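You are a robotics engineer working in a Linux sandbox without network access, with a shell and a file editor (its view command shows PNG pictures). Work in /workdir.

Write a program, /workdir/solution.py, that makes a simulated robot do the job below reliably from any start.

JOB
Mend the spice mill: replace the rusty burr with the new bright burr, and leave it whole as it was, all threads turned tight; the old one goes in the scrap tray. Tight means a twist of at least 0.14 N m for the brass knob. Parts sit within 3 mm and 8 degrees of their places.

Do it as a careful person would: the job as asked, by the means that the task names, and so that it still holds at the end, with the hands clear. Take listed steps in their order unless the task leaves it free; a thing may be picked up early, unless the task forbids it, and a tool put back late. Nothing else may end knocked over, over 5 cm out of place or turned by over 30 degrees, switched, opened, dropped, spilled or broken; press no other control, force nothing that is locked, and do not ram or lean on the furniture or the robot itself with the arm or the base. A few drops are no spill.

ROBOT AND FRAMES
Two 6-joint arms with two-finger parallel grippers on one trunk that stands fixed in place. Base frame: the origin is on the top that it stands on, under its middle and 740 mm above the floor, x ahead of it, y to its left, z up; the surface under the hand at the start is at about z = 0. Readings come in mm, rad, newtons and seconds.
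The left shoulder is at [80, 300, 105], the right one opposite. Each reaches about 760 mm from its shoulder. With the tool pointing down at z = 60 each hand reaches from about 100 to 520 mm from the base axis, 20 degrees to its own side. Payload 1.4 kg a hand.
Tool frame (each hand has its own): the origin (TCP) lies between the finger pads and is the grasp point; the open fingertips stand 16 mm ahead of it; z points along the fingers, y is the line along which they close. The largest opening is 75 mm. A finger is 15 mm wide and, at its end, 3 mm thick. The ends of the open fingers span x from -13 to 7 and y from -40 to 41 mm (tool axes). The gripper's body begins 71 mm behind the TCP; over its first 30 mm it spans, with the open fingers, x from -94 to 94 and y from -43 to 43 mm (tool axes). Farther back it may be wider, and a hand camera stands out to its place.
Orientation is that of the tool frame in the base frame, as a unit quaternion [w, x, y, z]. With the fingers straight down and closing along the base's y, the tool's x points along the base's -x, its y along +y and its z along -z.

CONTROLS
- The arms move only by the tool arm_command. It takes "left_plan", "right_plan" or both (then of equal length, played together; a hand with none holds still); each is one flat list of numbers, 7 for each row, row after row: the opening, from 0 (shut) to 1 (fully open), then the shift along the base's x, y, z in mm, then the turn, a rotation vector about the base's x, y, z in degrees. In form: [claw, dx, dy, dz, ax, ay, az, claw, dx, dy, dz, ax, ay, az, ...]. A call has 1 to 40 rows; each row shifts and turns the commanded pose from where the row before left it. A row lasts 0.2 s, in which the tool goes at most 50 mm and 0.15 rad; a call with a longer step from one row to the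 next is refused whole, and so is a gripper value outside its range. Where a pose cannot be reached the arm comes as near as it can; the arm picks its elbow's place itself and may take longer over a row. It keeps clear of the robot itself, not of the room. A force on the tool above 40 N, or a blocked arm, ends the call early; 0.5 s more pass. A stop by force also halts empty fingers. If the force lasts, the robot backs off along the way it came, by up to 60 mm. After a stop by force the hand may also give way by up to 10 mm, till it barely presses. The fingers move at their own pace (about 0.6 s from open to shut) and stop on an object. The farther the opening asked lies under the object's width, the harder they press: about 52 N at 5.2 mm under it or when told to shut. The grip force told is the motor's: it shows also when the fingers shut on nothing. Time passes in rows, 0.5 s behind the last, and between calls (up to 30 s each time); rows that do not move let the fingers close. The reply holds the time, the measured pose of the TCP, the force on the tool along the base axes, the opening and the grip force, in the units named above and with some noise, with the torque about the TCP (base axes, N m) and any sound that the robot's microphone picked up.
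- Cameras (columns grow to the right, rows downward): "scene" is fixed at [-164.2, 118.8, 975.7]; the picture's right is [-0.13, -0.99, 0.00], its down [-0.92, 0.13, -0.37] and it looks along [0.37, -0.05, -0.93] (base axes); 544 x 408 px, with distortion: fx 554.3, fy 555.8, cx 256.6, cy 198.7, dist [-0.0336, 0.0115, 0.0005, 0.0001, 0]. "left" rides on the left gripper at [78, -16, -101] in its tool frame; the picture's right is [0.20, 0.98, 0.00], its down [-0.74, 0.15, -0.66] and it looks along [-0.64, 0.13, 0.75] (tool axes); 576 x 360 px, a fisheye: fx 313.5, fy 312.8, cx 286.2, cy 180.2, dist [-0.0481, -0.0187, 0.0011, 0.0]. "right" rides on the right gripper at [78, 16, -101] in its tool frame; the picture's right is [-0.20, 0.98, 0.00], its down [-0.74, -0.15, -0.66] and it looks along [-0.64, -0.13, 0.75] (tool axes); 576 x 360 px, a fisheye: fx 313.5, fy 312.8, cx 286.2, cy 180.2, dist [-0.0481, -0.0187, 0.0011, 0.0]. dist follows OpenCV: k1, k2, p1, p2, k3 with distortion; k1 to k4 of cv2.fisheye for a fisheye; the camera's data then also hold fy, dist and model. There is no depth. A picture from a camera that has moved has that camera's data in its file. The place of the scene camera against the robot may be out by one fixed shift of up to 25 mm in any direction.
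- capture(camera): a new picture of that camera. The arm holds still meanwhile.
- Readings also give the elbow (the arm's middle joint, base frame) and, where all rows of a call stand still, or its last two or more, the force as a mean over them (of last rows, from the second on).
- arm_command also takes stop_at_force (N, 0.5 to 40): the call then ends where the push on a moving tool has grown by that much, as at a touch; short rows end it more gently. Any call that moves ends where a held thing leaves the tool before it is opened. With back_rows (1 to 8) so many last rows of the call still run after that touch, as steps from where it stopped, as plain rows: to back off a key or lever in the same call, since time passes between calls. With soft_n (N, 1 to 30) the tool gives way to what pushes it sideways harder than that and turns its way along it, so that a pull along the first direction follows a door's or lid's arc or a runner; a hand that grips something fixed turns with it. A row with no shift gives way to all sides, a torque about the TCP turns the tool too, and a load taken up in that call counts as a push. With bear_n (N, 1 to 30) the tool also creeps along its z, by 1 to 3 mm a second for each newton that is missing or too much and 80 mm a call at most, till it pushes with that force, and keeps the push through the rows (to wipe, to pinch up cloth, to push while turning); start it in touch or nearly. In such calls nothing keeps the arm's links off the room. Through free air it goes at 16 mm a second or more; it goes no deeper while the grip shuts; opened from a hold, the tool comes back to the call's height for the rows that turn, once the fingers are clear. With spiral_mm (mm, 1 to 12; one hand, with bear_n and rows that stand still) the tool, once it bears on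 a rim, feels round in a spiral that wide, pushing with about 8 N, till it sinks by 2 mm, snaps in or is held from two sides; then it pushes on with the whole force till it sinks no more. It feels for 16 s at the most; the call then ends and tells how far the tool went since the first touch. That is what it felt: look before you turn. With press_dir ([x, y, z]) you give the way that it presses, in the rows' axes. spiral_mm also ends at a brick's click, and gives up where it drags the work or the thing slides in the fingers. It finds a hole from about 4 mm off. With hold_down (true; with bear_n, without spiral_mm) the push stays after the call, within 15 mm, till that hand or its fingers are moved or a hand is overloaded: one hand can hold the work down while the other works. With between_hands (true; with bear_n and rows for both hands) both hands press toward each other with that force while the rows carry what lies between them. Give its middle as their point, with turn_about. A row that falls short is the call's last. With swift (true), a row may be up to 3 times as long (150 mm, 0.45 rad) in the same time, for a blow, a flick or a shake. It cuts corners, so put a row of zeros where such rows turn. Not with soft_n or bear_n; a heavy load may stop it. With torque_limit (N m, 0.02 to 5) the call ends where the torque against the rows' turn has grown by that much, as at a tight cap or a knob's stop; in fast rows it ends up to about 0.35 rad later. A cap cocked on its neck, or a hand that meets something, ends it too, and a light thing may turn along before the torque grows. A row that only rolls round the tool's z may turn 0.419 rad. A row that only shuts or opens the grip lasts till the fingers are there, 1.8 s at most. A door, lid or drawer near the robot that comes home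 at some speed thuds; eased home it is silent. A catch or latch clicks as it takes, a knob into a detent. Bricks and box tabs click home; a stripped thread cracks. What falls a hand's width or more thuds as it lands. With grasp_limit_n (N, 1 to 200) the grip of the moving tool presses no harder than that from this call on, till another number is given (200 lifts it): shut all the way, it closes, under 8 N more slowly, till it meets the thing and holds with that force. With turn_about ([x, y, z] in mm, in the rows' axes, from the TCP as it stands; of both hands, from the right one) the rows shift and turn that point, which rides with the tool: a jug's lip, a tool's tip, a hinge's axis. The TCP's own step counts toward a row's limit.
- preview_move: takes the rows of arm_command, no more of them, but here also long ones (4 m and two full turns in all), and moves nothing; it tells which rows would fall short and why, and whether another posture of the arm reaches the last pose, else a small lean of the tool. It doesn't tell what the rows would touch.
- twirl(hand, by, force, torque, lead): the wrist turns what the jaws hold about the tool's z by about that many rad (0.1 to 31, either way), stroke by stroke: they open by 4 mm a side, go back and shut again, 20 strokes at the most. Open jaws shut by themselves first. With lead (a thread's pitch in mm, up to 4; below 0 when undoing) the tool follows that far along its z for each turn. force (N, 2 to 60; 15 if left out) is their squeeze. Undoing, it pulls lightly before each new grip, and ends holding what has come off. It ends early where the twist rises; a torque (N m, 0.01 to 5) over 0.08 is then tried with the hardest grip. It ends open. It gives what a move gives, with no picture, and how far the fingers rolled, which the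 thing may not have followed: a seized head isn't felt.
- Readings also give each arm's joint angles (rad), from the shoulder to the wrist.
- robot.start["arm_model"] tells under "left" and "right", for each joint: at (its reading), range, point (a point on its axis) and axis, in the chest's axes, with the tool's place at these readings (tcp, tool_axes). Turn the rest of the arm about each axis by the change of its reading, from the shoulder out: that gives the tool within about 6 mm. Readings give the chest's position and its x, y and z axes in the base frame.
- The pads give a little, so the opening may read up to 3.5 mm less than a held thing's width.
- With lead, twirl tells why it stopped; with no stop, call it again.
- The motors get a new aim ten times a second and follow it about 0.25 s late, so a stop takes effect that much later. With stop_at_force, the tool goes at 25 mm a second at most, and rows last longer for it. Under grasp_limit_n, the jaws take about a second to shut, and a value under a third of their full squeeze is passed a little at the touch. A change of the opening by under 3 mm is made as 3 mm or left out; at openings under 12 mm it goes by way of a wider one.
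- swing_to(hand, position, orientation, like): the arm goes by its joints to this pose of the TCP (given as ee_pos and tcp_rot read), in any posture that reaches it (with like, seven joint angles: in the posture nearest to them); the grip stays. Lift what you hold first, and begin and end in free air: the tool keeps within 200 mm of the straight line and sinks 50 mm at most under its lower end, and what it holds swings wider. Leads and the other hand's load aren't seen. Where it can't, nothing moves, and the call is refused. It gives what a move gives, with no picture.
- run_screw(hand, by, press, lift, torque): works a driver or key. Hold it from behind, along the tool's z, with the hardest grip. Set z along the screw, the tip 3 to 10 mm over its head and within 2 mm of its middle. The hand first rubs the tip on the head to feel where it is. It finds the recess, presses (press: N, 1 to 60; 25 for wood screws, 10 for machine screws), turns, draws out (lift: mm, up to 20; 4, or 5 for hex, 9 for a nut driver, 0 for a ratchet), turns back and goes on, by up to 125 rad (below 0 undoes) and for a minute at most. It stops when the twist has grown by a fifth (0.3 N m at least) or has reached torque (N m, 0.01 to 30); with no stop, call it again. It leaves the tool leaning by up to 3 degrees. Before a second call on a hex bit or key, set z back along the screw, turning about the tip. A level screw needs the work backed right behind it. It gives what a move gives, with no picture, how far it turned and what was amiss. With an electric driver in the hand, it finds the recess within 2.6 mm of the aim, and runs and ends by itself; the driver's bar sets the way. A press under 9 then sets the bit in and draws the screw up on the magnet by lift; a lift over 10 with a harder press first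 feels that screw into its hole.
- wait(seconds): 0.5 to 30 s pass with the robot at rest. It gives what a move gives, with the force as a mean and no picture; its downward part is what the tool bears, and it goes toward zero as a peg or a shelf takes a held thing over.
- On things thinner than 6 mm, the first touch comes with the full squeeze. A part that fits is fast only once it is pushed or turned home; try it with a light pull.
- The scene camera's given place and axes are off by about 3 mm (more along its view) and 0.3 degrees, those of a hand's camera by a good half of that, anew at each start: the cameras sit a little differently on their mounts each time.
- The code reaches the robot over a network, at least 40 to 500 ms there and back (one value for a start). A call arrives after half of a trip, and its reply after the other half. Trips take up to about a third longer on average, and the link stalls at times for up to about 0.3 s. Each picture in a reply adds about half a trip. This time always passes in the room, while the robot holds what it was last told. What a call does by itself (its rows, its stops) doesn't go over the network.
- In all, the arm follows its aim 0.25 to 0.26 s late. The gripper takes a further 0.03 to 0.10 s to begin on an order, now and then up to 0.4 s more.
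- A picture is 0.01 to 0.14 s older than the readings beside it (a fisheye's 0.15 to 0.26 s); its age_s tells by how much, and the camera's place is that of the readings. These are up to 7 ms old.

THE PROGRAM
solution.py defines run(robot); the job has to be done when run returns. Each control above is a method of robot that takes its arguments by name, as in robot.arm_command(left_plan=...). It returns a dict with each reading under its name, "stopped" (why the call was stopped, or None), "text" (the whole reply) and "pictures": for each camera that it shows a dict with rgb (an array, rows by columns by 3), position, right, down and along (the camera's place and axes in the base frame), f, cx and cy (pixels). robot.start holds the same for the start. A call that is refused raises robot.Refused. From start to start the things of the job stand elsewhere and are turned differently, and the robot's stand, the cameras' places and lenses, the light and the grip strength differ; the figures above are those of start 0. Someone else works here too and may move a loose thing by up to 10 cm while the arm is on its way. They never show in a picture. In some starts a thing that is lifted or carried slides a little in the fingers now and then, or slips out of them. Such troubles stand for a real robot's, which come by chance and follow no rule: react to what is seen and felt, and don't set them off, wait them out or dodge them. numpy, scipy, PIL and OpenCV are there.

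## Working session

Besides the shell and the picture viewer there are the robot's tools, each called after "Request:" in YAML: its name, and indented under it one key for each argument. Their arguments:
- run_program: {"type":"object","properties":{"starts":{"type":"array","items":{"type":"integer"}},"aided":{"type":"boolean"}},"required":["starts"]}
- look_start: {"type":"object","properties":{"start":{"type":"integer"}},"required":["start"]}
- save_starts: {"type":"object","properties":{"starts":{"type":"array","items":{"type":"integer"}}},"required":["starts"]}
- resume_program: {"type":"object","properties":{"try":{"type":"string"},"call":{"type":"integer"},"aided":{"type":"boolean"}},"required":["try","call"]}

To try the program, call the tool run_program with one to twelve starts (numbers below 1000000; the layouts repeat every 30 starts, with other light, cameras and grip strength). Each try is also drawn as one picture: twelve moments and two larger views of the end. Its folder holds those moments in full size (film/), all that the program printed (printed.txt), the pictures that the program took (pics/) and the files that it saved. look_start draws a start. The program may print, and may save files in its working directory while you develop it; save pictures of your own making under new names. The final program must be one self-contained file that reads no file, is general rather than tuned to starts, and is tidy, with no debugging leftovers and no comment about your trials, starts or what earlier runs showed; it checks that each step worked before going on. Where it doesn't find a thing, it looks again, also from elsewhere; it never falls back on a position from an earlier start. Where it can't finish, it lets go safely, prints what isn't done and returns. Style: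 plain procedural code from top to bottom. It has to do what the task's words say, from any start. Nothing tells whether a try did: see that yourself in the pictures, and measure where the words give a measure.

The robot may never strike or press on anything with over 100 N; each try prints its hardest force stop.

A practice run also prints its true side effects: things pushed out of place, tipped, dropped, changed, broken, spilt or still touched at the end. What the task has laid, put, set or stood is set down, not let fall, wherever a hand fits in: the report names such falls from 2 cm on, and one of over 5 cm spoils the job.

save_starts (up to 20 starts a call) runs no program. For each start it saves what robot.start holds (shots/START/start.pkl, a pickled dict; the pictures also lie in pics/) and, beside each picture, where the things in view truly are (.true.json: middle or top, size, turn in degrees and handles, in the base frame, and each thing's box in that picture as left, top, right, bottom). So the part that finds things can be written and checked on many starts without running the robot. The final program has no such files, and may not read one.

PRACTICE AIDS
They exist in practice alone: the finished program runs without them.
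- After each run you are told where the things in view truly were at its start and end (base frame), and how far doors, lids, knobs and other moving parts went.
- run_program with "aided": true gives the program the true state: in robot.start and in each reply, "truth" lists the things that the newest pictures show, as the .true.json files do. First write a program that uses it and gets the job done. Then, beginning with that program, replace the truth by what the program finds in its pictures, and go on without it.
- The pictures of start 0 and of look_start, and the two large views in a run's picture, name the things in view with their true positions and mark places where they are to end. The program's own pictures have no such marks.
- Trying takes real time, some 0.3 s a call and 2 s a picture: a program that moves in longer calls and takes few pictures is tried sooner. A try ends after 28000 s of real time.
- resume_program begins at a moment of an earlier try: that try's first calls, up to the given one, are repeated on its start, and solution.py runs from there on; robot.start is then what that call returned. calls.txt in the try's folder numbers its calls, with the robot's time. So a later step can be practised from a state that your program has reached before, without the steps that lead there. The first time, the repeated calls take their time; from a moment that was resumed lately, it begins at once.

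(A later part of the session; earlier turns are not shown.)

```bash
cd /workdir && ls && cat mk.sh && cat dev/a_geom.py dev/b_arm.py
```

```text
dev
mk.sh
pics
runs
shots
solution.py
start0
tmp
#!/bin/sh
cat dev/[a-f]_*.py dev/harness.py "$1" > solution.py
from types import SimpleNamespace

import cv2
import numpy as np
from scipy.optimize import least_squares
from scipy.spatial import ConvexHull
from scipy.spatial.transform import Rotation

UP = np.array([0.0, 0.0, 1.0])


class Trouble(Exception):
    """A step that cannot be carried out as things stand."""


# ---------------------------------------------------------------- frames (mm, rad)

def frame(rotation=np.eye(3), position=(0, 0, 0)):
    T = np.eye(4)
    T[:3, :3], T[:3, 3] = rotation, position
    return T


def shift(x=0.0, y=0.0, z=0.0):
    return frame(position=(x, y, z))


def rot(vector):
    return cv2.Rodrigues(np.asarray(vector, float))[0]


def rotvec(rotation):
    return Rotation.from_matrix(rotation).as_rotvec()


def spin(degrees):
    return frame(rot(UP * np.radians(degrees)))


def inv(T):
    return frame(T[:3, :3].T, -T[:3, :3].T @ T[:3, 3])


def apply(T, points):
    return np.asarray(points, float) @ T[:3, :3].T + T[:3, 3]


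def unit(v):
    return v / (np.linalg.norm(v, axis=-1, keepdims=True) + 1e-12)


def difference(A, B):
    """Shift and turn, in the outer axes, that take frame A to frame B."""
    return np.r_[B[:3, 3] - A[:3, 3], rotvec(B[:3, :3] @ A[:3, :3].T)]


def displaced(T, d):
    return frame(rot(d[3:]) @ T[:3, :3], T[:3, 3] + d[:3])


def heading(v):
    return np.degrees(np.arctan2(v[1], v[0]))


def tilt(T):
    return np.degrees(np.arccos(np.clip(T[2, 2], -1, 1)))


def wrap(degrees, period=360.0):
    return (degrees + period / 2) % period - period / 2


def tool_pose(position, yaw, lean=0.0):
    """Fingers down, the camera looking along yaw, the fingertips swung forward by lean (degrees)."""
    R = Rotation.from_euler("ZY", [yaw, -lean], degrees=True).as_matrix()
    return frame(R @ np.diag([-1.0, 1.0, -1.0]), position)


# ---------------------------------------------------------------- the arms

MOVING = [0, 1, 3, 4, 5, 6]
DEAD_BAND = np.array([0.008, 0.011, 0.016, 0.015, 0.014, 0.019])
FULL_GAP = 75.0
CAMERA_MOUNT = {"left": frame(rot([-0.5994, -0.4881, 1.3039]), (77.8, -16.1, -101.2)),
                "right": frame(rot([-0.5152, -0.6325, 1.6899]), (77.5, 15.9, -100.4))}


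def new_arm(robot, side):
    model = robot.start["arm_model"][side]
    chest = np.array(robot.start["chest position"])
    arm = SimpleNamespace(
        robot=robot, side=side,
        at=np.array(model["at"])[MOVING], limits=np.array(model["range"])[MOVING],
        points=np.array(model["point"])[MOVING] + chest, axes=unit(np.array(model["axis"])[MOVING]),
        tool=frame(Rotation.from_matrix(np.array(model["tool_axes"]).T).as_matrix(), model["tcp"] + chest),
        offsets=np.zeros(6), slack=np.zeros(6), band=DEAD_BAND.copy(), opening=FULL_GAP,
        mount=CAMERA_MOUNT[side], trim=np.zeros(3))
    take_reading(arm, robot.start)
    arm.home = arm.q.copy()
    return arm


def forward(arm, q):
    """The tool's frame and the Jacobian at joint angles q."""
    T = np.eye(4)
    axes, points = [], []
    for axis, point, angle in zip(arm.axes, arm.points, q - arm.at):
        axes.append(T[:3, :3] @ axis)
        points.append(apply(T, point))
        R = rot(axis * angle)
        T = T @ frame(R, point - R @ point)
    T = T @ arm.tool
    return T, np.vstack([np.cross(axes, T[:3, 3] - np.array(points)).T, np.array(axes).T])


def inverse(arm, T, q):
    """Joint angles near q that give the frame T, or None."""
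    scale = np.array([1, 1, 1, 200, 200, 200])
    for _ in range(40):
        now, J = forward(arm, q)
        error = difference(now, T) * scale
        if np.linalg.norm(error) < 0.02:
            return q
        J = J * scale[:, None]
        step = np.linalg.solve(J.T @ J + 4 * np.eye(6), J.T @ error)
        q = q + step * min(1.0, 0.4 / np.abs(step).max())
    return None


def take_reading(arm, reply):
    w, x, y, z = reply[arm.side + "_tcp_rot"]
    read = frame(Rotation.from_quat([x, y, z, w]).as_matrix(), reply[arm.side + "_ee_pos"])
    joints = np.array(reply[arm.side + "_joint angles"])[MOVING]
    q = inverse(arm, read, joints)
    arm.q = joints if q is None else q
    arm.gap = reply[arm.side + "_finger_gap"]
    arm.force = np.array(reply[arm.side + "_ft_force"])
    arm.torque = np.array(reply[arm.side + "_wrist_torque"])
    arm.reply = reply


def pose(arm, q=None):
    """Where the tool truly is, by the calibration so far."""
    return shift(*arm.trim) @ forward(arm, (arm.q if q is None else q) + arm.offsets)[0]


def joints_for(arm, T, near=None, margin=0.03):
    """Motor angles that truly put the tool at T, or None if they lie outside the joints' range."""
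    q = inverse(arm, shift(*-arm.trim) @ T, (arm.q if near is None else near) + arm.offsets)
    if q is None:
        return None
    q = q - arm.offsets
    return q if np.all(q > arm.limits[:, 0] + margin) and np.all(q < arm.limits[:, 1] - margin) else None


def plan_rows(arm, path, opening):
    """Rows that lead through the joint angles of path, each joint's aim leading it by its dead band."""
    rows, last, slack = [], arm.q, arm.slack
    aim = forward(arm, last + slack)[0]
    for q in path:
        slack = np.clip(slack + (q - last) * arm.band / 0.0015, -arm.band, arm.band)
        wanted = forward(arm, np.clip(q + slack, arm.limits[:, 0] + 0.004, arm.limits[:, 1] - 0.004))[0]
        step = difference(aim, wanted)
        parts = int(max(np.linalg.norm(step[:3]) / 48, np.linalg.norm(step[3:]) / 0.145)) + 1
        rows += [[opening / FULL_GAP, *step[:3] / parts, *np.degrees(step[3:]) / parts]] * parts
        aim, last = wanted, q
    return rows, slack


def send(arm, rows, **options):
    for first in range(0, len(rows), 40):
        flat = [float(v) for row in rows[first:first + 40] for v in row]
        take_reading(arm, arm.robot.arm_command(**{arm.side + "_plan": flat}, **options))
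        if arm.reply["stopped"]:
            break
    return arm.reply["stopped"]


def still(arm, count=1):
    return [[arm.opening / FULL_GAP, 0, 0, 0, 0, 0, 0]] * count


def follow(arm, path, **options):
    """Leads the joints along path; tells why the move was stopped, if it was."""
    rows, slack = plan_rows(arm, path, arm.opening)
    stopped = send(arm, rows + still(arm), **options)
    arm.slack = np.zeros(6) if stopped else np.clip(slack + path[-1] - arm.q, -arm.band, arm.band)
    return stopped


def straight(arm, T, stride=25.0, start=None):
    """Joint path of a straight move of the tool to T, or None if it leaves the arm's reach."""
    q = arm.q if start is None else start
    origin = pose(arm, q)
    d = difference(origin, T)
    count = int(max(np.linalg.norm(d[:3]) / stride, np.linalg.norm(d[3:]) / min(0.1, stride / 200))) + 1
    path = []
    for k in range(1, count + 1):
        q = joints_for(arm, displaced(origin, d * k / count), q, margin=0.0 if k == count else -0.03)
        if q is None:
            return None
        path.append(q)
    return path


def nudge(arm, q):
    """A small, slow correction toward the joint angles q."""
    wanted = np.abs(q - arm.q) > 0.002
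    slack = np.where(wanted, np.sign(q - arm.q) * arm.band * 0.95, arm.slack * 0.6)
    goal = arm.q + wanted * (q - arm.q) * 0.9
    step = difference(forward(arm, arm.q + arm.slack)[0], forward(arm, goal + slack)[0])
    send(arm, [[arm.opening / FULL_GAP, *step[:3] * part, *np.degrees(step[3:]) * part]
               for part in (0.44, 0.31, 0.19, 0.06)] + still(arm))
    arm.slack = np.clip(slack + goal - arm.q, -arm.band, arm.band)


def move(arm, T, within=None, stride=25.0):
    """Straight move through free air; within (mm) asks for corrections till the tool is that near."""
    for attempt in range(8):
        error = difference(pose(arm), T)
        size = max(np.linalg.norm(error[:3]), 80 * np.linalg.norm(error[3:]))
        if (attempt and within is None) or (within and size < within + 0.1 * attempt):
            return
        path = straight(arm, T, stride)
        if path is None:
            raise Trouble(f"a place is out of the {arm.side} arm's reach")
        if size < 8:
            nudge(arm, path[-1])
        elif follow(arm, path):
            raise Trouble(f"the {arm.side} arm was stopped on its way")


def set_opening(arm, opening, **options):
    arm.opening = opening
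    send(arm, still(arm, 3), **options)
```

```bash
cd /workdir && cat dev/c_shapes.py dev/d_vision.py dev/e_calib.py
```

```text
# ---------------------------------------------------------------- shapes, as unions of convex solids

def solid(points):
    points = np.asarray(points, float)
    return SimpleNamespace(corners=points, planes=np.unique(ConvexHull(points).equations.round(5), axis=0))


def turned(*profile, at=(0, 0)):
    """A solid of revolution from (radius, height) pairs."""
    a = np.arange(36) * np.pi / 18
    return solid(np.vstack([np.c_[at[0] + r * np.cos(a), at[1] + r * np.sin(a), np.full(36, z)]
                            for r, z in profile]))


def block(xs, ys, zs):
    return solid([(x, y, z) for x in xs for y in ys for z in zs])


def placed(shape, T):
    out = []
    for piece in shape:
        normals = piece.planes[:, :3] @ T[:3, :3].T
        out.append(SimpleNamespace(corners=apply(T, piece.corners),
                                   planes=np.c_[normals, piece.planes[:, 3] - normals @ T[:3, 3]]))
    return out


def gripper(gap):
    """Both fingers, then the body, in the tool's axes."""
    tip = np.array([[5.8, 0.1, 15.6], [6.4, 2.7, 15.7], [-4.6, 0.1, 15.6], [-4.6, 2.1, 15.6]])
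    knee = np.array([[6.7, 7.5, -12.1], [6.7, 0.4, -12.1], [-17.8, 0.1, 1.1], [-17.8, 4.1, 1.1]])
    root = np.array([[7.3, 20.7, -45.2], [7, 22, -55], [7, 2, -55], [-52, 2.1, -41.1], [-52, 14, -41.1]])
    fingers = [solid((np.vstack(part) + (0, gap / 2, 0)) * (1, side, 1))
               for side in (1, -1) for part in ((tip, knee), (knee, root))]
    return fingers + [block((-90, 10), (-62, 62), (-100, -52))]


# The mill's frame lies on its axis, level with the rim; its spout points along -x.
RIM = 78.0
MILL = placed([turned((46, 0), (46, 4.3), (28, 12)), turned((28, 12), (27.5, 42.5)),
               turned((27.5, 42.5), (52, 74.7), (52, 78)), block((-12, 12), (-64, 64), (0, 4.2)),
               solid([(x, y, z) for x, z in ((-25, 24.4), (-57.4, 11.2), (-28.8, 33.5), (-61.1, 20.3))
                      for y in (-12.2, 12.2)])], shift(z=-RIM))
# The loose parts' frames lie on their axes, at their feet.
KNOB = [turned((14.9, 6.2), (14.9, 17), (13.5, 20)), turned((10, 0), (10, 6.2))]
CRANK = [block((-14, 14), (-14, 14), (0, 9)), block((14, 80), (-9, 9), (0, 6)),
         turned((7, 6), (12, 24), (12, 36), (8, 41), at=(70, 0))]
BURR = [turned((18, 0), (18, 6), (11.5, 26)), turned((11.5, 26), (11.5, 62)), block((-7, 7), (-7, 7), (62, 72))]
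BURR_SEAT, CRANK_SEAT, KNOB_SEAT = 42.0, 104.0, 114.0


# ---------------------------------------------------------------- pictures

def project(view, points):
    """Pixels of points that are given in the camera's axes."""
    lens, k = view.lens, view.lens["dist"]
    x, y, z = points[..., 0], points[..., 1], points[..., 2]
    if lens["model"] == "fisheye":
        r = np.hypot(x, y) + 1e-9
        t = np.arctan2(r, z)
        s = t * (1 + k[0] * t ** 2 + k[1] * t ** 4 + k[2] * t ** 6 + k[3] * t ** 8) / r
        u, v = x * s, y * s
    else:
        x, y = x / z, y / z
        r2 = x * x + y * y
        s = 1 + k[0] * r2 + k[1] * r2 ** 2 + k[4] * r2 ** 3
        u = x * s + 2 * k[2] * x * y + k[3] * (r2 + 2 * x * x)
        v = y * s + 2 * k[3] * x * y + k[2] * (r2 + 2 * y * y)
    return np.stack([lens["f"] * u + lens["cx"], lens["fy"] * v + lens["cy"]], -1)


def pixels(view, points):
    return project(view, apply(inv(view.camera), points))


def sight_lines(view, uv):
    """Unit directions, in the base axes, of the lines of sight through pixels."""
    lens = view.lens
    K = np.array([[lens["f"], 0, lens["cx"]], [0, lens["fy"], lens["cy"]], [0, 0, 1]])
    undistort = cv2.fisheye.undistortPoints if lens["model"] == "fisheye" else cv2.undistortPoints
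    flat = undistort(np.asarray(uv, float).reshape(-1, 1, 2), K, np.array(lens["dist"], float)).reshape(-1, 2)
    return unit(np.c_[flat, np.ones(len(flat))]) @ view.camera[:3, :3].T


def at_height(view, uv, z):
    lines, eye = sight_lines(view, uv), view.camera[:3, 3]
    return eye + lines * ((z - eye[2]) / np.minimum(lines[:, 2:], -1e-3))


def lookup(image, uv):
    uv = np.asarray(uv, np.float32)
    flat = uv.reshape(-1, uv.shape[-2], 2)
    out = np.concatenate([cv2.remap(image, flat[k:k + 30000], None, cv2.INTER_LINEAR, borderMode=cv2.BORDER_REPLICATE)
                          for k in range(0, len(flat), 30000)])
    return out.reshape(uv.shape[:-1] + image.shape[2:])


def in_picture(view, uv, margin=4):
    height, width = view.rgb.shape[:2]
    inside = (uv[..., 0] > margin) & (uv[..., 0] < width - margin) & (uv[..., 1] > margin) & (uv[..., 1] < height - margin)
    if view.lens["model"] == "fisheye":
        inside &= np.hypot(uv[..., 0] - view.lens["cx"], uv[..., 1] - view.lens["cy"]) < 290
    return inside


def entry(piece, eye, points, grow):
    """How far along the way from eye to each point the grown piece begins (inf where it is missed)."""
    start = piece.planes[:, :3] @ eye + piece.planes[:, 3] - grow
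    slope = (points - eye) @ piece.planes[:, :3].T
    with np.errstate(divide="ignore", invalid="ignore"):
        t = -start / slope
    enter, leave = np.where(slope < 0, t, 0).max(1), np.where(slope >= 0, t, np.inf).min(1)
    return np.where(enter < leave, enter, np.inf)


def outline(view, shape, T, others=(), spacing=2.0):
    """Visible points of the contours of a shape at T: in its own axes, as pixels, with outward normals."""
    to_camera, eye = inv(view.camera) @ T, apply(inv(T), view.camera[:3, 3])
    points, along, owner = [], [], []
    for k, piece in enumerate(shape):
        seen = apply(to_camera, piece.corners)
        flat = view.lens["f"] * seen[:, :2] / np.maximum(seen[:, 2:], 5)
        ring = cv2.convexHull(flat.astype(np.float32), returnPoints=False).ravel()
        ring = np.r_[ring, ring[0]]
        run = np.r_[0, np.cumsum(np.linalg.norm(np.diff(project(view, seen[ring]), axis=0), axis=1) + 1e-6)]
        marks = np.arange(min(spacing, run[-1]) / 2, run[-1], spacing)
        edge = np.searchsorted(run, marks) - 1
        way = np.diff(piece.corners[ring], axis=0)[edge]
        points.append(piece.corners[ring[edge]] + way * ((marks - run[edge]) / np.diff(run)[edge])[:, None])
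        along.append(unit(way))
        owner.append(np.full(len(marks), k))
    points, along, owner = np.vstack(points), np.vstack(along), np.concatenate(owner)
    uv = project(view, apply(to_camera, points))
    shown, outer = in_picture(view, uv) & (apply(to_camera, points)[:, 2] > 10), np.ones(len(points), bool)
    for k, piece in enumerate(shape):
        depth = np.where(owner == k, np.inf, entry(piece, eye, points, 0.4))
        shown &= depth > 1
        outer &= np.isinf(depth)
    for piece in others:
        shown &= entry(piece, view.camera[:3, 3], apply(T, points), 1.0) > 1
    tangent = unit(project(view, apply(to_camera, points + 0.1 * along)) - uv)
    return SimpleNamespace(points=points[shown], uv=uv[shown], normals=np.c_[tangent[:, 1], -tangent[:, 0]][shown],
                           outer=outer[shown], owner=owner[shown], total=len(points))


def cue_edges(cue, uv, normals, reach):
    """For each contour point: where, along its normal, the cue drops most, and by how much."""
    s = np.arange(-reach - 3, reach + 3.1, 0.5)
    total = np.cumsum(lookup(cue, uv[:, None] + normals[:, None] * s[:, None]), axis=1)
    drop, s = (2 * total[:, 6:-6] - total[:, :-12] - total[:, 12:]) / 6, s[6:-6] + 0.25
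    best = np.argmax(drop * np.exp(-(s / reach) ** 2 / 4), axis=1)
    return s[best], drop[np.arange(len(best)), best]


def colour_edges(rgb, uv, normals):
    """For each contour point: the nearby step in colour, to a fraction of a pixel, and its size."""
    s = np.arange(-3.5, 3.6, 0.25)
    line = lookup(rgb, uv[:, None] + normals[:, None] * s[:, None])
    step = line[:, 2:8].mean(1) - line[:, -8:-2].mean(1)
    level, s = np.einsum("nsk,nk->ns", line, unit(step)), s[2:-2]
    slope = np.maximum(level[:, :-4] - level[:, 4:], 0)
    peak = s[np.argmax(slope * np.exp(-s * s / 8), axis=1)]
    slope = np.maximum(slope - 0.4 * slope.max(1, keepdims=True), 0) * (np.abs(s - peak[:, None]) < 1.6)
    return (slope * s).sum(1) / (slope.sum(1) + 1e-9), np.linalg.norm(step, axis=1)


def edge_gradient(view, T, points, normals):
    """How each contour point moves along its normal as the shape at T shifts and turns."""
    to_camera, world = inv(view.camera), apply(T, points)
    uv = project(view, apply(to_camera, world))
    slope = np.stack([((project(view, apply(to_camera, world + 0.01 * e)) - uv) * normals).sum(1) * 100
                      for e in np.eye(3)], 1)
    return uv, np.c_[slope, np.cross(world - T[:3, 3], slope)]


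def ramp(x, low, high):
    return np.clip((x - low) / (high - low), 0, 1).astype(np.float32)


def new_view(picture, camera, hidden):
    """A picture with its colours judged against the table's, which fills most of it."""
    view = SimpleNamespace(lens=picture, rgb=picture["rgb"].astype(np.float32), camera=camera, hidden=hidden)
    height, width = view.rgb.shape[:2]
    grid = np.stack(np.meshgrid(np.arange(width), np.arange(height)), -1)
    cover = np.zeros((height, width), np.uint8)
    for piece in hidden:
        corners = piece.corners
        dense = np.vstack([corners[:, None] + (corners - corners[:, None]) * t for t in (0, 0.25, 0.5)])
        cv2.fillConvexPoly(cover, cv2.convexHull(pixels(view, dense.reshape(-1, 3)).astype(np.int32)), 1)
    view.free = (cv2.dilate(cover, np.ones((7, 7))) == 0) & in_picture(view, grid, 0)
    spots = grid[::6, ::6][view.free[::6, ::6]]
    ground = at_height(view, spots, 0)
    near = np.hypot(ground[:, 0] - 150, ground[:, 1] / 2) < 250
    spots = spots[near] if near.sum() > 200 else spots
    logs = np.log(cv2.GaussianBlur(view.rgb, (0, 0), 0.7) + 8)
    channels = np.dstack([logs.mean(2), logs[..., 0] - logs[..., 1], logs[..., 1] - logs[..., 2]])
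    light, red, yellow = np.moveaxis(channels - np.median(channels[spots[:, 1], spots[:, 0]], axis=0), 2, 0)
    view.light, view.red, view.yellow = light, red, yellow
    view.cues = {"red": ramp(red, 0.15, 0.45) * ramp(yellow, 0.45, 0.2),
                 "brass": ramp(yellow, 0.3, 0.6),
                 "black": ramp(light, -0.6, -1.0) * ramp(red, 0.35, 0.15) * ramp(yellow, 0.45, 0.25)}
    return view


def fit(view, parts, T, spread, reaches, others=()):
    """Moves the frame T of parts, (shape, cue) pairs, till their contours lie on the picture's edges.

    spread is how far T may be out (mm, degrees); reaches (pixels) are the searches, from wide to fine.
    """
    first, prior = T, np.diag(1 / np.r_[spread[:3], np.radians(spread[3:])] ** 2)
    for reach in reaches:
        points, normals, targets, weights = [], [], [], []
        for k, (shape, cue) in enumerate(parts):
            around = [piece for j, part in enumerate(parts) if j != k for piece in placed(part[0], T)]
            line = outline(view, shape, T, [*view.hidden, *others, *around], 2.0 if reach < 6 else 4.0)
            if len(line.uv) == 0:
                continue
            if cue is None or reach < 3:
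                offset, contrast = colour_edges(view.rgb, line.uv, line.normals)
                weight = ramp(contrast, 4, 25)
            else:
                offset, drop = cue_edges(view.cues[cue], line.uv, line.normals, reach)
                weight = ramp(drop, 0.2, 0.5) * line.outer
            points.append(line.points)
            normals.append(line.normals)
            targets.append(line.uv + line.normals * offset[:, None])
            weights.append(weight)
        if not points:
            return SimpleNamespace(T=first, information=prior, count=0, support=0.0)
        points, normals, targets, weights = (np.concatenate(x) for x in (points, normals, targets, weights))
        noise = max(0.5, reach / 4)
        for _ in range(4):
            uv, J = edge_gradient(view, T, points, normals)
            miss = ((targets - uv) * normals).sum(1)
            w = weights / (1 + (miss / noise) ** 2) / (2 * noise) ** 2
            information = J.T @ (J * w[:, None]) + prior
            T = displaced(T, np.linalg.solve(information, J.T @ (w * miss) - prior @ difference(first, T)))
    return SimpleNamespace(T=T, information=information, count=len(miss),
                           support=float(np.mean((np.abs(miss) < 1.5 * noise) & (weights > 0.2))))


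def slide(view, parts, T, span, others=(), stride=2):
    """Shifts T across the line of sight, by up to span pixels, to where the parts' contours suit their cues best."""
    steps = np.arange(-span, span + 1, stride)
    shifts = np.stack(np.meshgrid(steps, steps), -1).reshape(-1, 1, 2)
    score = np.zeros(len(shifts))
    for shape, cue in parts:
        line = outline(view, shape, T, others, 5.0)
        uv, out = line.uv[line.outer], line.normals[line.outer] * 3
        if len(uv):
            image = cv2.blur(view.cues[cue] * view.free, (3, 3))
            score += (lookup(image, uv - out + shifts) - lookup(image, uv + out + shifts)).sum(1)
    eye = view.camera[:3, 3]
    line = sight_lines(view, pixels(view, T[:3, 3]) + shifts[np.argmax(score)])[0]
    return frame(T[:3, :3], eye + line * np.linalg.norm(T[:3, 3] - eye))


# ---------------------------------------------------------------- looking, and learning where the hands truly are

def look(arm):
    picture = arm.robot.capture(camera=arm.side)["pictures"][arm.side]
    axes = Rotation.from_matrix(np.array([picture["right"], picture["down"], picture["along"]]).T).as_matrix()
    q = inverse(arm, frame(axes, picture["position"]) @ inv(CAMERA_MOUNT[arm.side]), arm.q)
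    if q is not None:
        arm.q = q
    view = new_view(picture, pose(arm) @ arm.mount, placed(gripper(arm.gap), pose(arm)))
    view.arm, view.q, view.tool = arm, arm.q, pose(arm)
    return view


def renew(view):
    """Brings a picture's place up to date with the calibration."""
    tool = pose(view.arm, view.q)
    view.hidden = placed(view.hidden, tool @ inv(view.tool))
    view.tool, view.camera = tool, tool @ view.arm.mount


def calibrate_mount(view):
    """Finds how the camera sits on its mount from the outline of the open fingers."""
    bare = SimpleNamespace(**{**vars(view), "hidden": view.hidden[4:], "camera": view.camera})
    found = fit(bare, [(gripper(view.arm.gap)[:4], "black")], view.tool, (2.5, 2.5, 2.5, 0.1, 0.1, 0.1), (14, 10, 7, 4, 2, 2))
    if found.support < 0.5:
        return False
    view.arm.mount = inv(found.T) @ view.camera
    renew(view)
    return True


def on_mill(job, z, yaw=0.0):
    """A frame on the mill's axis at height z."""
    return shift(*job.mill[:2, 3], z) @ spin(yaw)


def sight_mill(job, view, others=(), knob_on=False, span=16):
    """Fits the mill into a picture and improves the calibration by it; tells whether it was seen well."""
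    parts = [(MILL, "red")] + [(placed(KNOB[:1], shift(z=KNOB_SEAT - RIM)), "brass")] * knob_on
    T = slide(view, parts, job.mill, span)
    moved = T @ inv(job.mill)
    found = fit(view, parts, T, (15, 15, 15, 3, 3, 5), (span * 0.6, 8, 6, 4, 2, 2), placed(others, moved))
    if found.support < 0.55 or found.count < 90:
        return False
    noise = 4 * np.linalg.inv(found.information) + np.diag(np.r_[[0.8] * 3, np.radians([0.3, 0.3, 0.6])] ** 2)
    job.sightings.append((view.arm, view.q, inv(view.tool) @ found.T, np.linalg.inv(np.linalg.cholesky(noise))))
    arms = list(job.arms.values())

    def misfit(x):
        mill = shift(x[0], x[1], RIM) @ spin(x[2])
        offsets = {arm.side: np.radians(x[3 + 6 * k:9 + 6 * k]) for k, arm in enumerate(arms)}
        return np.concatenate([x[3:] / 1.5] + [weight @ difference(mill, forward(arm, q + offsets[arm.side])[0] @ seen)
                                               for arm, q, seen, weight in job.sightings])

    x = least_squares(misfit, np.r_[job.mill[:2, 3], heading(job.mill[:3, 0]),
                                    np.degrees(np.concatenate([arm.offsets for arm in arms]))], method="lm"
                      if len(job.sightings) else "trf").x
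    job.mill = shift(x[0], x[1], RIM) @ spin(x[2])
    for k, arm in enumerate(arms):
        arm.offsets = np.radians(x[3 + 6 * k:9 + 6 * k])
    top, view.arm.trim = (0, 0, 115 - RIM), np.zeros(3)
    view.arm.trim = apply(job.mill, top) - apply(pose(view.arm, view.q) @ job.sightings[-1][2], top)
    renew(view)
    return True
```

```bash
cd /workdir && cat dev/harness.py dev/ex8.py; cat tmp/core.py tmp/vm.py tmp/mont.py tmp/zoom.py
```

```text
# ---- development harness
import pickle, time, traceback
np.set_printoptions(suppress=True, linewidth=200, precision=2)
LOG=[]; DBG=open('dbg.txt','w')
def dbg(*a): print(*a,file=DBG); DBG.flush()
class Tap:
    def __init__(s,robot): s._r=robot; s.start=robot.start; s.Refused=robot.Refused; s.n=0; s.truth={}; s._t(robot.start)
    def _t(s,r):
        for t in r.get('truth') or []:
            if 'centre' in t: s.truth[t['name']]=t
    def __getattr__(s,name):
        f=getattr(s._r,name)
        def g(**kw):
            r=f(**kw); s.n+=1; s._t(r); LOG.append((name,kw,r)); return r
        return g
def ang(T):
    a=Rotation.from_matrix(T[:3,:3]@np.diag([-1.,1,-1])).as_euler('ZYX',degrees=True); return np.round([a[0],-a[1],a[2]],1)
def show(arm,tag=''):
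    T=pose(arm); r=arm.reply
    dbg(f"#{arm.robot.n} {tag} t={r['time_s']} p={np.round(T[:3,3],1)} a={ang(T)} F={arm.force} T={arm.torque} gap={arm.gap} g={r[arm.side+'_grip_force']} stop={r['stopped']}")
def extra(r): return [l for l in r['text'].split('\n') if not l.startswith(('left','right','chest','time_s'))]
def run(robot):
    tap=Tap(robot)
    try: main(tap)
    except Exception: dbg(traceback.format_exc()); print(traceback.format_exc()[-600:])
    finally: pickle.dump((robot.start,LOG),open('log.pkl','wb'))
def overlay(view,items,name,sc=2):
    im=cv2.resize((255*(view.rgb[:,:,::-1]/255)**.7).astype(np.uint8),None,fx=sc,fy=sc,interpolation=cv2.INTER_CUBIC)
    for shape,T in items:
        for p in outline(view,shape,T,view.hidden,3).uv: cv2.circle(im,tuple(((p+.5)*sc).astype(int)),1,(0,255,0),-1)
    cv2.imwrite(name,im)
def aided_job(robot):
    m=robot.truth['brass knob']['centre']
    return SimpleNamespace(robot=robot,arms={s:new_arm(robot,s) for s in ('left','right')},mill=shift(m[0],m[1],RIM),sightings=[])
def facing(arm,p): return heading(np.array(p)[:2]-arm.points[0][:2])
def back(job,yaw,d,z,lean): return tool_pose(apply(on_mill(job,z,yaw),(-d,0,0)),yaw,lean)
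def tr(robot,*names): return ' '.join(f"{n.split()[-1] if 'burr' not in n else n}:{robot.truth[n]['centre']} y{robot.truth[n]['yaw']} t{robot.truth[n]['tilt']}" for n in names)
def arc(arm,T,degrees,rise=0.,axis=None,step=7.):
    n=int(abs(degrees)/step)+1; q=arm.q; path=[]
    for k in range(1,n+1):
        q=joints_for(arm,axis@shift(z=rise*k/n)@spin(degrees*k/n)@inv(axis)@T,q,0); path.append(q)
    return path
def jmove(arm,T):
    q=joints_for(arm,T)
    if q is None: q=joints_for(arm,T,np.array([arm.q[0],0,1.7,1.2,1.56,0]))
    n=int(np.abs(q-arm.q).max()/.09)+1
    follow(arm,[arm.q+(q-arm.q)*k/n for k in range(1,n+1)])
def save(job,name):
    arms={s:{k:v for k,v in vars(a).items() if k not in('robot','reply')} for s,a in job.arms.items()}
    j={k:v for k,v in vars(job).items() if k not in('robot','arms','sightings')}
    pickle.dump((arms,j,[(s[0].side,*s[1:]) for s in job.sightings]),open(name+'.pkl','wb')); dbg('saved',name,'at call',job.robot.n)
def restore(robot,path):
    arms,j,si=pickle.load(open(path,'rb')); job=SimpleNamespace(robot=robot,arms={s:SimpleNamespace(robot=robot,**a) for s,a in arms.items()},**j)
    job.sightings=[(job.arms[s[0]],*s[1:]) for s in si]
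    for a in job.arms.values(): take_reading(a,robot.start)
    return job
VIEWS=[]
def keep(arm,tag,job):
    v=look(arm); VIEWS.append(dict(tag=tag,side=arm.side,pic=v.lens,tool=v.tool,mount=arm.mount,gap=arm.gap,mill=job.mill,truth=dict(arm.robot.truth),other=[(pose(a),a.gap) for a in job.arms.values() if a is not arm][0])); pickle.dump(VIEWS,open('views.pkl','wb')); return v
def main(robot):
    job=aided_job(robot); arm=job.arms['left']; eye=job.arms['right']; az=facing(arm,job.mill[:3,3]); ez=facing(eye,job.mill[:3,3])
    M0=job.mill.copy()
    def where(name): return apply(job.mill@inv(M0),robot.truth[name]['centre'])
    cr=lambda: placed(CRANK,on_mill(job,104,-90))
    for a,z in ((eye,ez),(arm,az)):
        move(a,tool_pose((280,240*np.sign(-z),180),z/2,15)); v=look(a); calibrate_mount(v)
        for dy,d,zz,l in ((0,90,180,15),(30,50,180,10),(-30,50,180,10)):
            move(a,back(job,z+dy,d,zz,l)); v=keep(a,'cal',job); ok=sight_mill(job,v,cr(),True,30)
        if a is eye: move(eye,back(job,40,150,150,35))
    set_opening(arm,42); y0=az-80
    move(arm,back(job,y0,0,155,0),1); v=look(arm); ok=sight_mill(job,v,cr(),True)
    z=133
    for s in range(30):
        move(arm,back(job,y0,0,z,0),1.5); set_opening(arm,0,grasp_limit_n=30)
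        T=pose(arm); y=ang(T)[0]; path=arc(arm,back(job,y,0,z,0),az+80-y,.5,on_mill(job,0))
        follow(arm,path+straight(arm,shift(z=5)@pose(arm,path[-1]),2,path[-1])); show(arm,'stroke'); look(arm); dbg(tr(robot,'brass knob'))
        if pose(arm)[2,3]-T[2,3]>3.5: break
        follow(arm,straight(arm,shift(z=-1)@pose(arm),2))
        set_opening(arm,42)
        z=robot.truth['brass knob']['centre'][2]+9
        follow(arm,arc(arm,back(job,az+80,0,z,0),-160,0,on_mill(job,0)))
    move(arm,back(job,az+80,0,155,0)); keep(arm,'knob held',job); keep(eye,'knob held',job)
    move(arm,back(job,az,0,155,0)); keep(arm,'knob held',job); keep(eye,'knob held',job); save(job,'s1')
    P=np.array([340,200,0.]); y=facing(arm,P)
    move(arm,back(job,az,20,175,10)); keep(arm,'knob held',job)
    jmove(arm,tool_pose(P+[0,0,130],y,10)); move(arm,tool_pose(P+[0,0,40],y,0)); keep(arm,'knob held',job)
    for z in (24,20,16,12): follow(arm,straight(arm,tool_pose(P+[0,0,z],y,0),3)); show(arm,f'down {z}')
    follow(arm,straight(arm,shift(z=.5)@pose(arm))); set_opening(arm,45); keep(arm,'knob down',job)
    move(arm,tool_pose(P+[0,0,60],y,0)); keep(arm,'knob down',job); move(arm,tool_pose(P+[0,0,140],y,10)); keep(arm,'knob down',job); dbg(tr(robot,'brass knob'))
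    jmove(arm,back(job,az,40,175,10)); keep(arm,'no knob',job)
    for d,z,l in ((20,160,0),(70,150,30)):
        move(arm,back(job,-90,d,z,l)); keep(arm,'no knob',job)
    move(arm,back(job,-90,0,150,0),1); v=keep(arm,'no knob',job); sight_mill(job,v,cr()); move(arm,back(job,-90,0,121,0),1); keep(arm,'no knob',job); keep(eye,'no knob',job)
    set_opening(arm,0); show(arm,'crank grip'); keep(arm,'crank held',job)
    move(arm,back(job,-90,0,155,0),stride=5); show(arm); keep(arm,'crank held',job); keep(eye,'crank held',job); dbg(tr(robot,'mill crank','rusty burr')); save(job,'s2')
    P=np.array([330,300,0.]); y=-40
    move(arm,back(job,-90,20,175,10)); jmove(arm,tool_pose(P+[0,0,130],y,10)); move(arm,tool_pose(P+[0,0,40],y,0)); keep(arm,'crank held',job)
    for z in (22,18,14,10): follow(arm,straight(arm,tool_pose(P+[0,0,z],y,0),3)); show(arm,f'down {z}')
    follow(arm,straight(arm,shift(z=.5)@pose(arm))); set_opening(arm,45); keep(arm,'crank down',job)
    move(arm,tool_pose(P+[0,0,60],y,0)); keep(arm,'crank down',job);  move(arm,tool_pose(P+[0,0,70],y+60,10)); keep(arm,'crank down',job); move(arm,tool_pose(P+[0,0,140],y,10)); keep(arm,'crank down',job); dbg(tr(robot,'mill crank'))
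    jmove(arm,back(job,az,40,175,20)); keep(arm,'no crank',job)
    move(arm,back(job,az,0,150,25),1); v=keep(arm,'no crank',job); sight_mill(job,v,placed(BURR,on_mill(job,42)))
    move(arm,back(job,az,-5,104,25),1); keep(arm,'no crank',job); keep(eye,'no crank',job)
    set_opening(arm,0); show(arm,'burr grip'); keep(arm,'rusty held',job)
    for z in (130,160,185,205):
        move(arm,back(job,az,-5,z,25),stride=8); show(arm); keep(arm,'rusty held',job); keep(eye,'rusty held',job)
    dbg(tr(robot,'rusty burr')); save(job,'s3')
    move(eye,tool_pose((280,-280,180),10,15))
    P=where('scrap tray')*[1,1,0]; y=facing(arm,P)
    move(arm,tool_pose(P+[0,0,205],y,25)); keep(arm,'rusty held',job); move(arm,tool_pose(P+[0,0,90],y,25)); keep(arm,'rusty held',job)
    for z in (72,68,64,60): follow(arm,straight(arm,tool_pose(P+[0,0,z],y,25),3)); show(arm,f'down {z}')
    follow(arm,straight(arm,shift(z=.5)@pose(arm))); set_opening(arm,55); move(arm,tool_pose(P+[0,0,120],y,25)); keep(arm,'rusty down',job); move(arm,tool_pose(P+[0,0,200],y,25)); dbg(tr(robot,'rusty burr'))
    jmove(arm,back(job,az,40,180,15)); keep(arm,'shaft',job); move(arm,back(job,az,70,160,35)); keep(arm,'shaft',job);  move(arm,back(job,az,10,160,5)); keep(arm,'shaft',job)
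    P=where('bright burr')*[1,1,0]; y=facing(arm,P); move(arm,back(job,az,40,180,15)); jmove(arm,tool_pose(P+[0,0,170],y,15))
    for z,l in ((130,5),(105,25),(62,25)):
        move(arm,tool_pose(P+[0,0,z],y,l)@shift(-4),1); keep(arm,'bright',job)
    set_opening(arm,0); show(arm,'grip'); keep(arm,'bright held',job); move(arm,tool_pose(P+[0,0,205],y,25)); keep(arm,'bright held',job); dbg(tr(robot,'bright burr'))
    move(eye,back(job,40,150,150,35))
    move(arm,back(job,az,-4,205,25),1); keep(arm,'bright held',job); keep(eye,'bright held',job); dbg(tr(robot,'bright burr')); save(job,'s4')
import glob, pickle
exec(''.join(open(f).read() for f in sorted(glob.glob('/workdir/dev/[a-f]_*.py'))))
np.set_printoptions(suppress=True, linewidth=200, precision=2)
def fake(start): return SimpleNamespace(start=start)
import pickle,sys,cv2,numpy as np
# vm.py run cols scale gamma crop idx...
V=pickle.load(open(sys.argv[1]+'/views.pkl','rb')); cols=int(sys.argv[2]); sc=float(sys.argv[3]); g=float(sys.argv[4]); c=[int(x) for x in sys.argv[5].split(',')]
ims=[]
for i in map(int,sys.argv[6:]):
    im=cv2.resize((255*(V[i]['pic']['rgb'][c[1]:c[3],c[0]:c[2],::-1]/255)**g).astype(np.uint8),None,fx=sc,fy=sc,interpolation=cv2.INTER_CUBIC)
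    cv2.putText(im,f"{i} {V[i]['tag']} {V[i]['side'][0]}",(3,14),0,.5,(0,255,255)); ims.append(im)
while len(ims)%cols: ims.append(np.zeros_like(ims[0]))
cv2.imwrite('tmp/m.png',np.vstack([np.hstack(ims[i:i+cols]) for i in range(0,len(ims),cols)]))
import sys, cv2, numpy as np, os
# usage: mont.py out cols scale files...
out,cols,sc=sys.argv[1],int(sys.argv[2]),float(sys.argv[3])
ims=[]
for f in sys.argv[4:]:
    crop=None
    if '@' in f: f,c=f.split('@'); crop=[int(v) for v in c.split(',')]
    im=cv2.imread(f)
    if crop: im=im[crop[1]:crop[3],crop[0]:crop[2]]
    im=cv2.resize(im,None,fx=sc,fy=sc,interpolation=cv2.INTER_CUBIC if sc>1 else cv2.INTER_AREA)
    cv2.putText(im,os.path.basename(f)[:-4],(3,14),0,0.5,(0,255,255),1)
    ims.append(im)
H=max(i.shape[0] for i in ims); W=max(i.shape[1] for i in ims)
ims=[cv2.copyMakeBorder(i,0,H-i.shape[0],0,W-i.shape[1],0) for i in ims]
while len(ims)%cols: ims.append(np.zeros_like(ims[0]))
cv2.imwrite(out,np.vstack([np.hstack(ims[i:i+cols]) for i in range(0,len(ims),cols)]))
import sys, cv2, numpy as np
# zoom.py out scale gamma file@x0,y0,x1,y1 ...
out,sc,g=sys.argv[1],int(sys.argv[2]),float(sys.argv[3]); ims=[]
for f in sys.argv[4:]:
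    f,c=f.split('@'); x0,y0,x1,y1=[int(v) for v in c.split(',')]
    im=cv2.imread(f)[y0:y1,x0:x1]; im=(255*(im/255.)**g).astype(np.uint8)
    im=cv2.resize(im,None,fx=sc,fy=sc,interpolation=cv2.INTER_CUBIC)
    for x in range((x0+19)//20*20,x1,20): cv2.line(im,(int((x-x0+.5)*sc),0),(int((x-x0+.5)*sc),8),(0,255,255)); cv2.putText(im,str(x),(int((x-x0)*sc)-10,20),0,0.4,(0,255,255))
    for y in range((y0+19)//20*20,y1,20): cv2.line(im,(0,int((y-y0+.5)*sc)),(8,int((y-y0+.5)*sc)),(0,255,255)); cv2.putText(im,str(y),(9,int((y-y0+.5)*sc)+4),0,0.4,(0,255,255))
    ims.append(im)
H=max(i.shape[0] for i in ims)
cv2.imwrite(out,np.hstack([cv2.copyMakeBorder(i,0,H-i.shape[0],0,4,0) for i in ims]))
```

```bash
cd /workdir && python3 tmp/vm.py runs/011_start4 3 1 0.8 0,0,576,360 44 45 46 47 48 49 50 51 43
```

```text
(no output)
```

View /workdir/tmp/m.png

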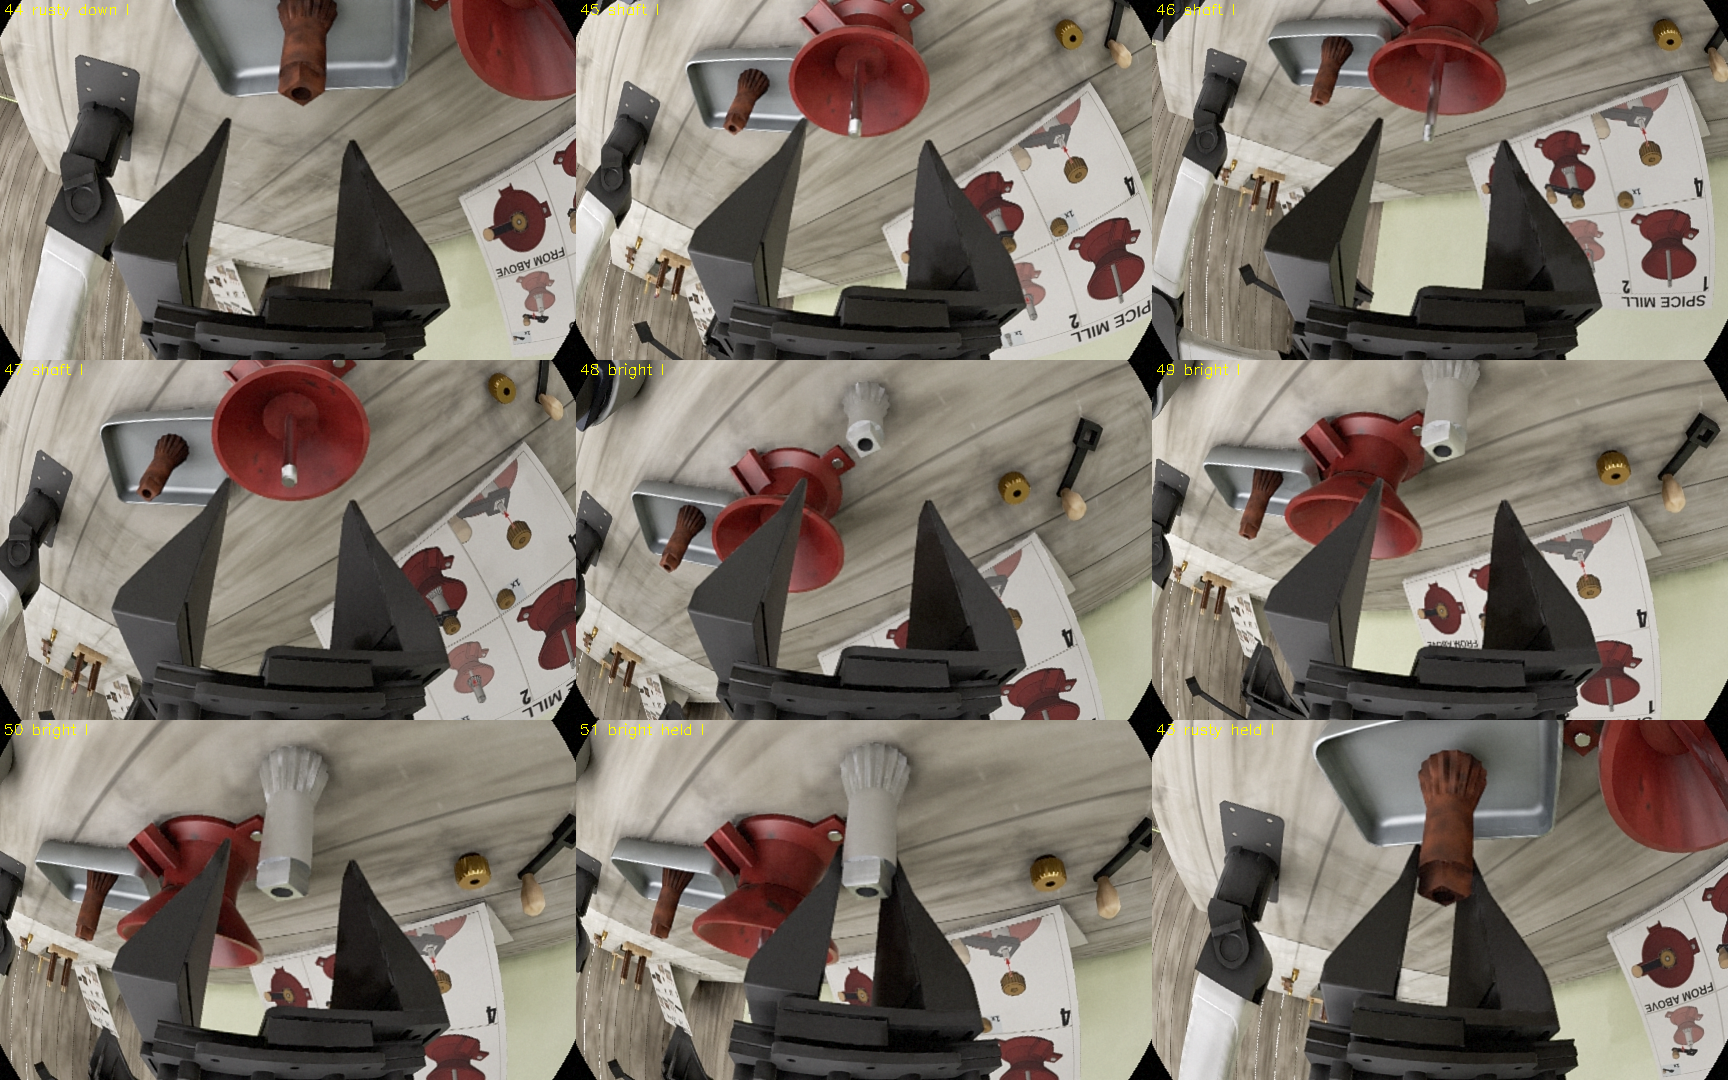

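```bash
cd /workdir && python3 tmp/vm.py runs/011_start4 4 1.5 0.7 140,0,440,230 6 8 10 11 12 13 14 15 16 17 18 19 21 22 24 25 26 27 28 29 && cp tmp/m.png tmp/m1.png && python3 tmp/vm.py runs/011_start4 4 1.5 0.7 140,0,440,230 7 9 20 23 32 35 37 39 41 30 31 33 34 36 38 40 && cp tmp/m.png tmp/m2.png
```

```text
(no output)
```

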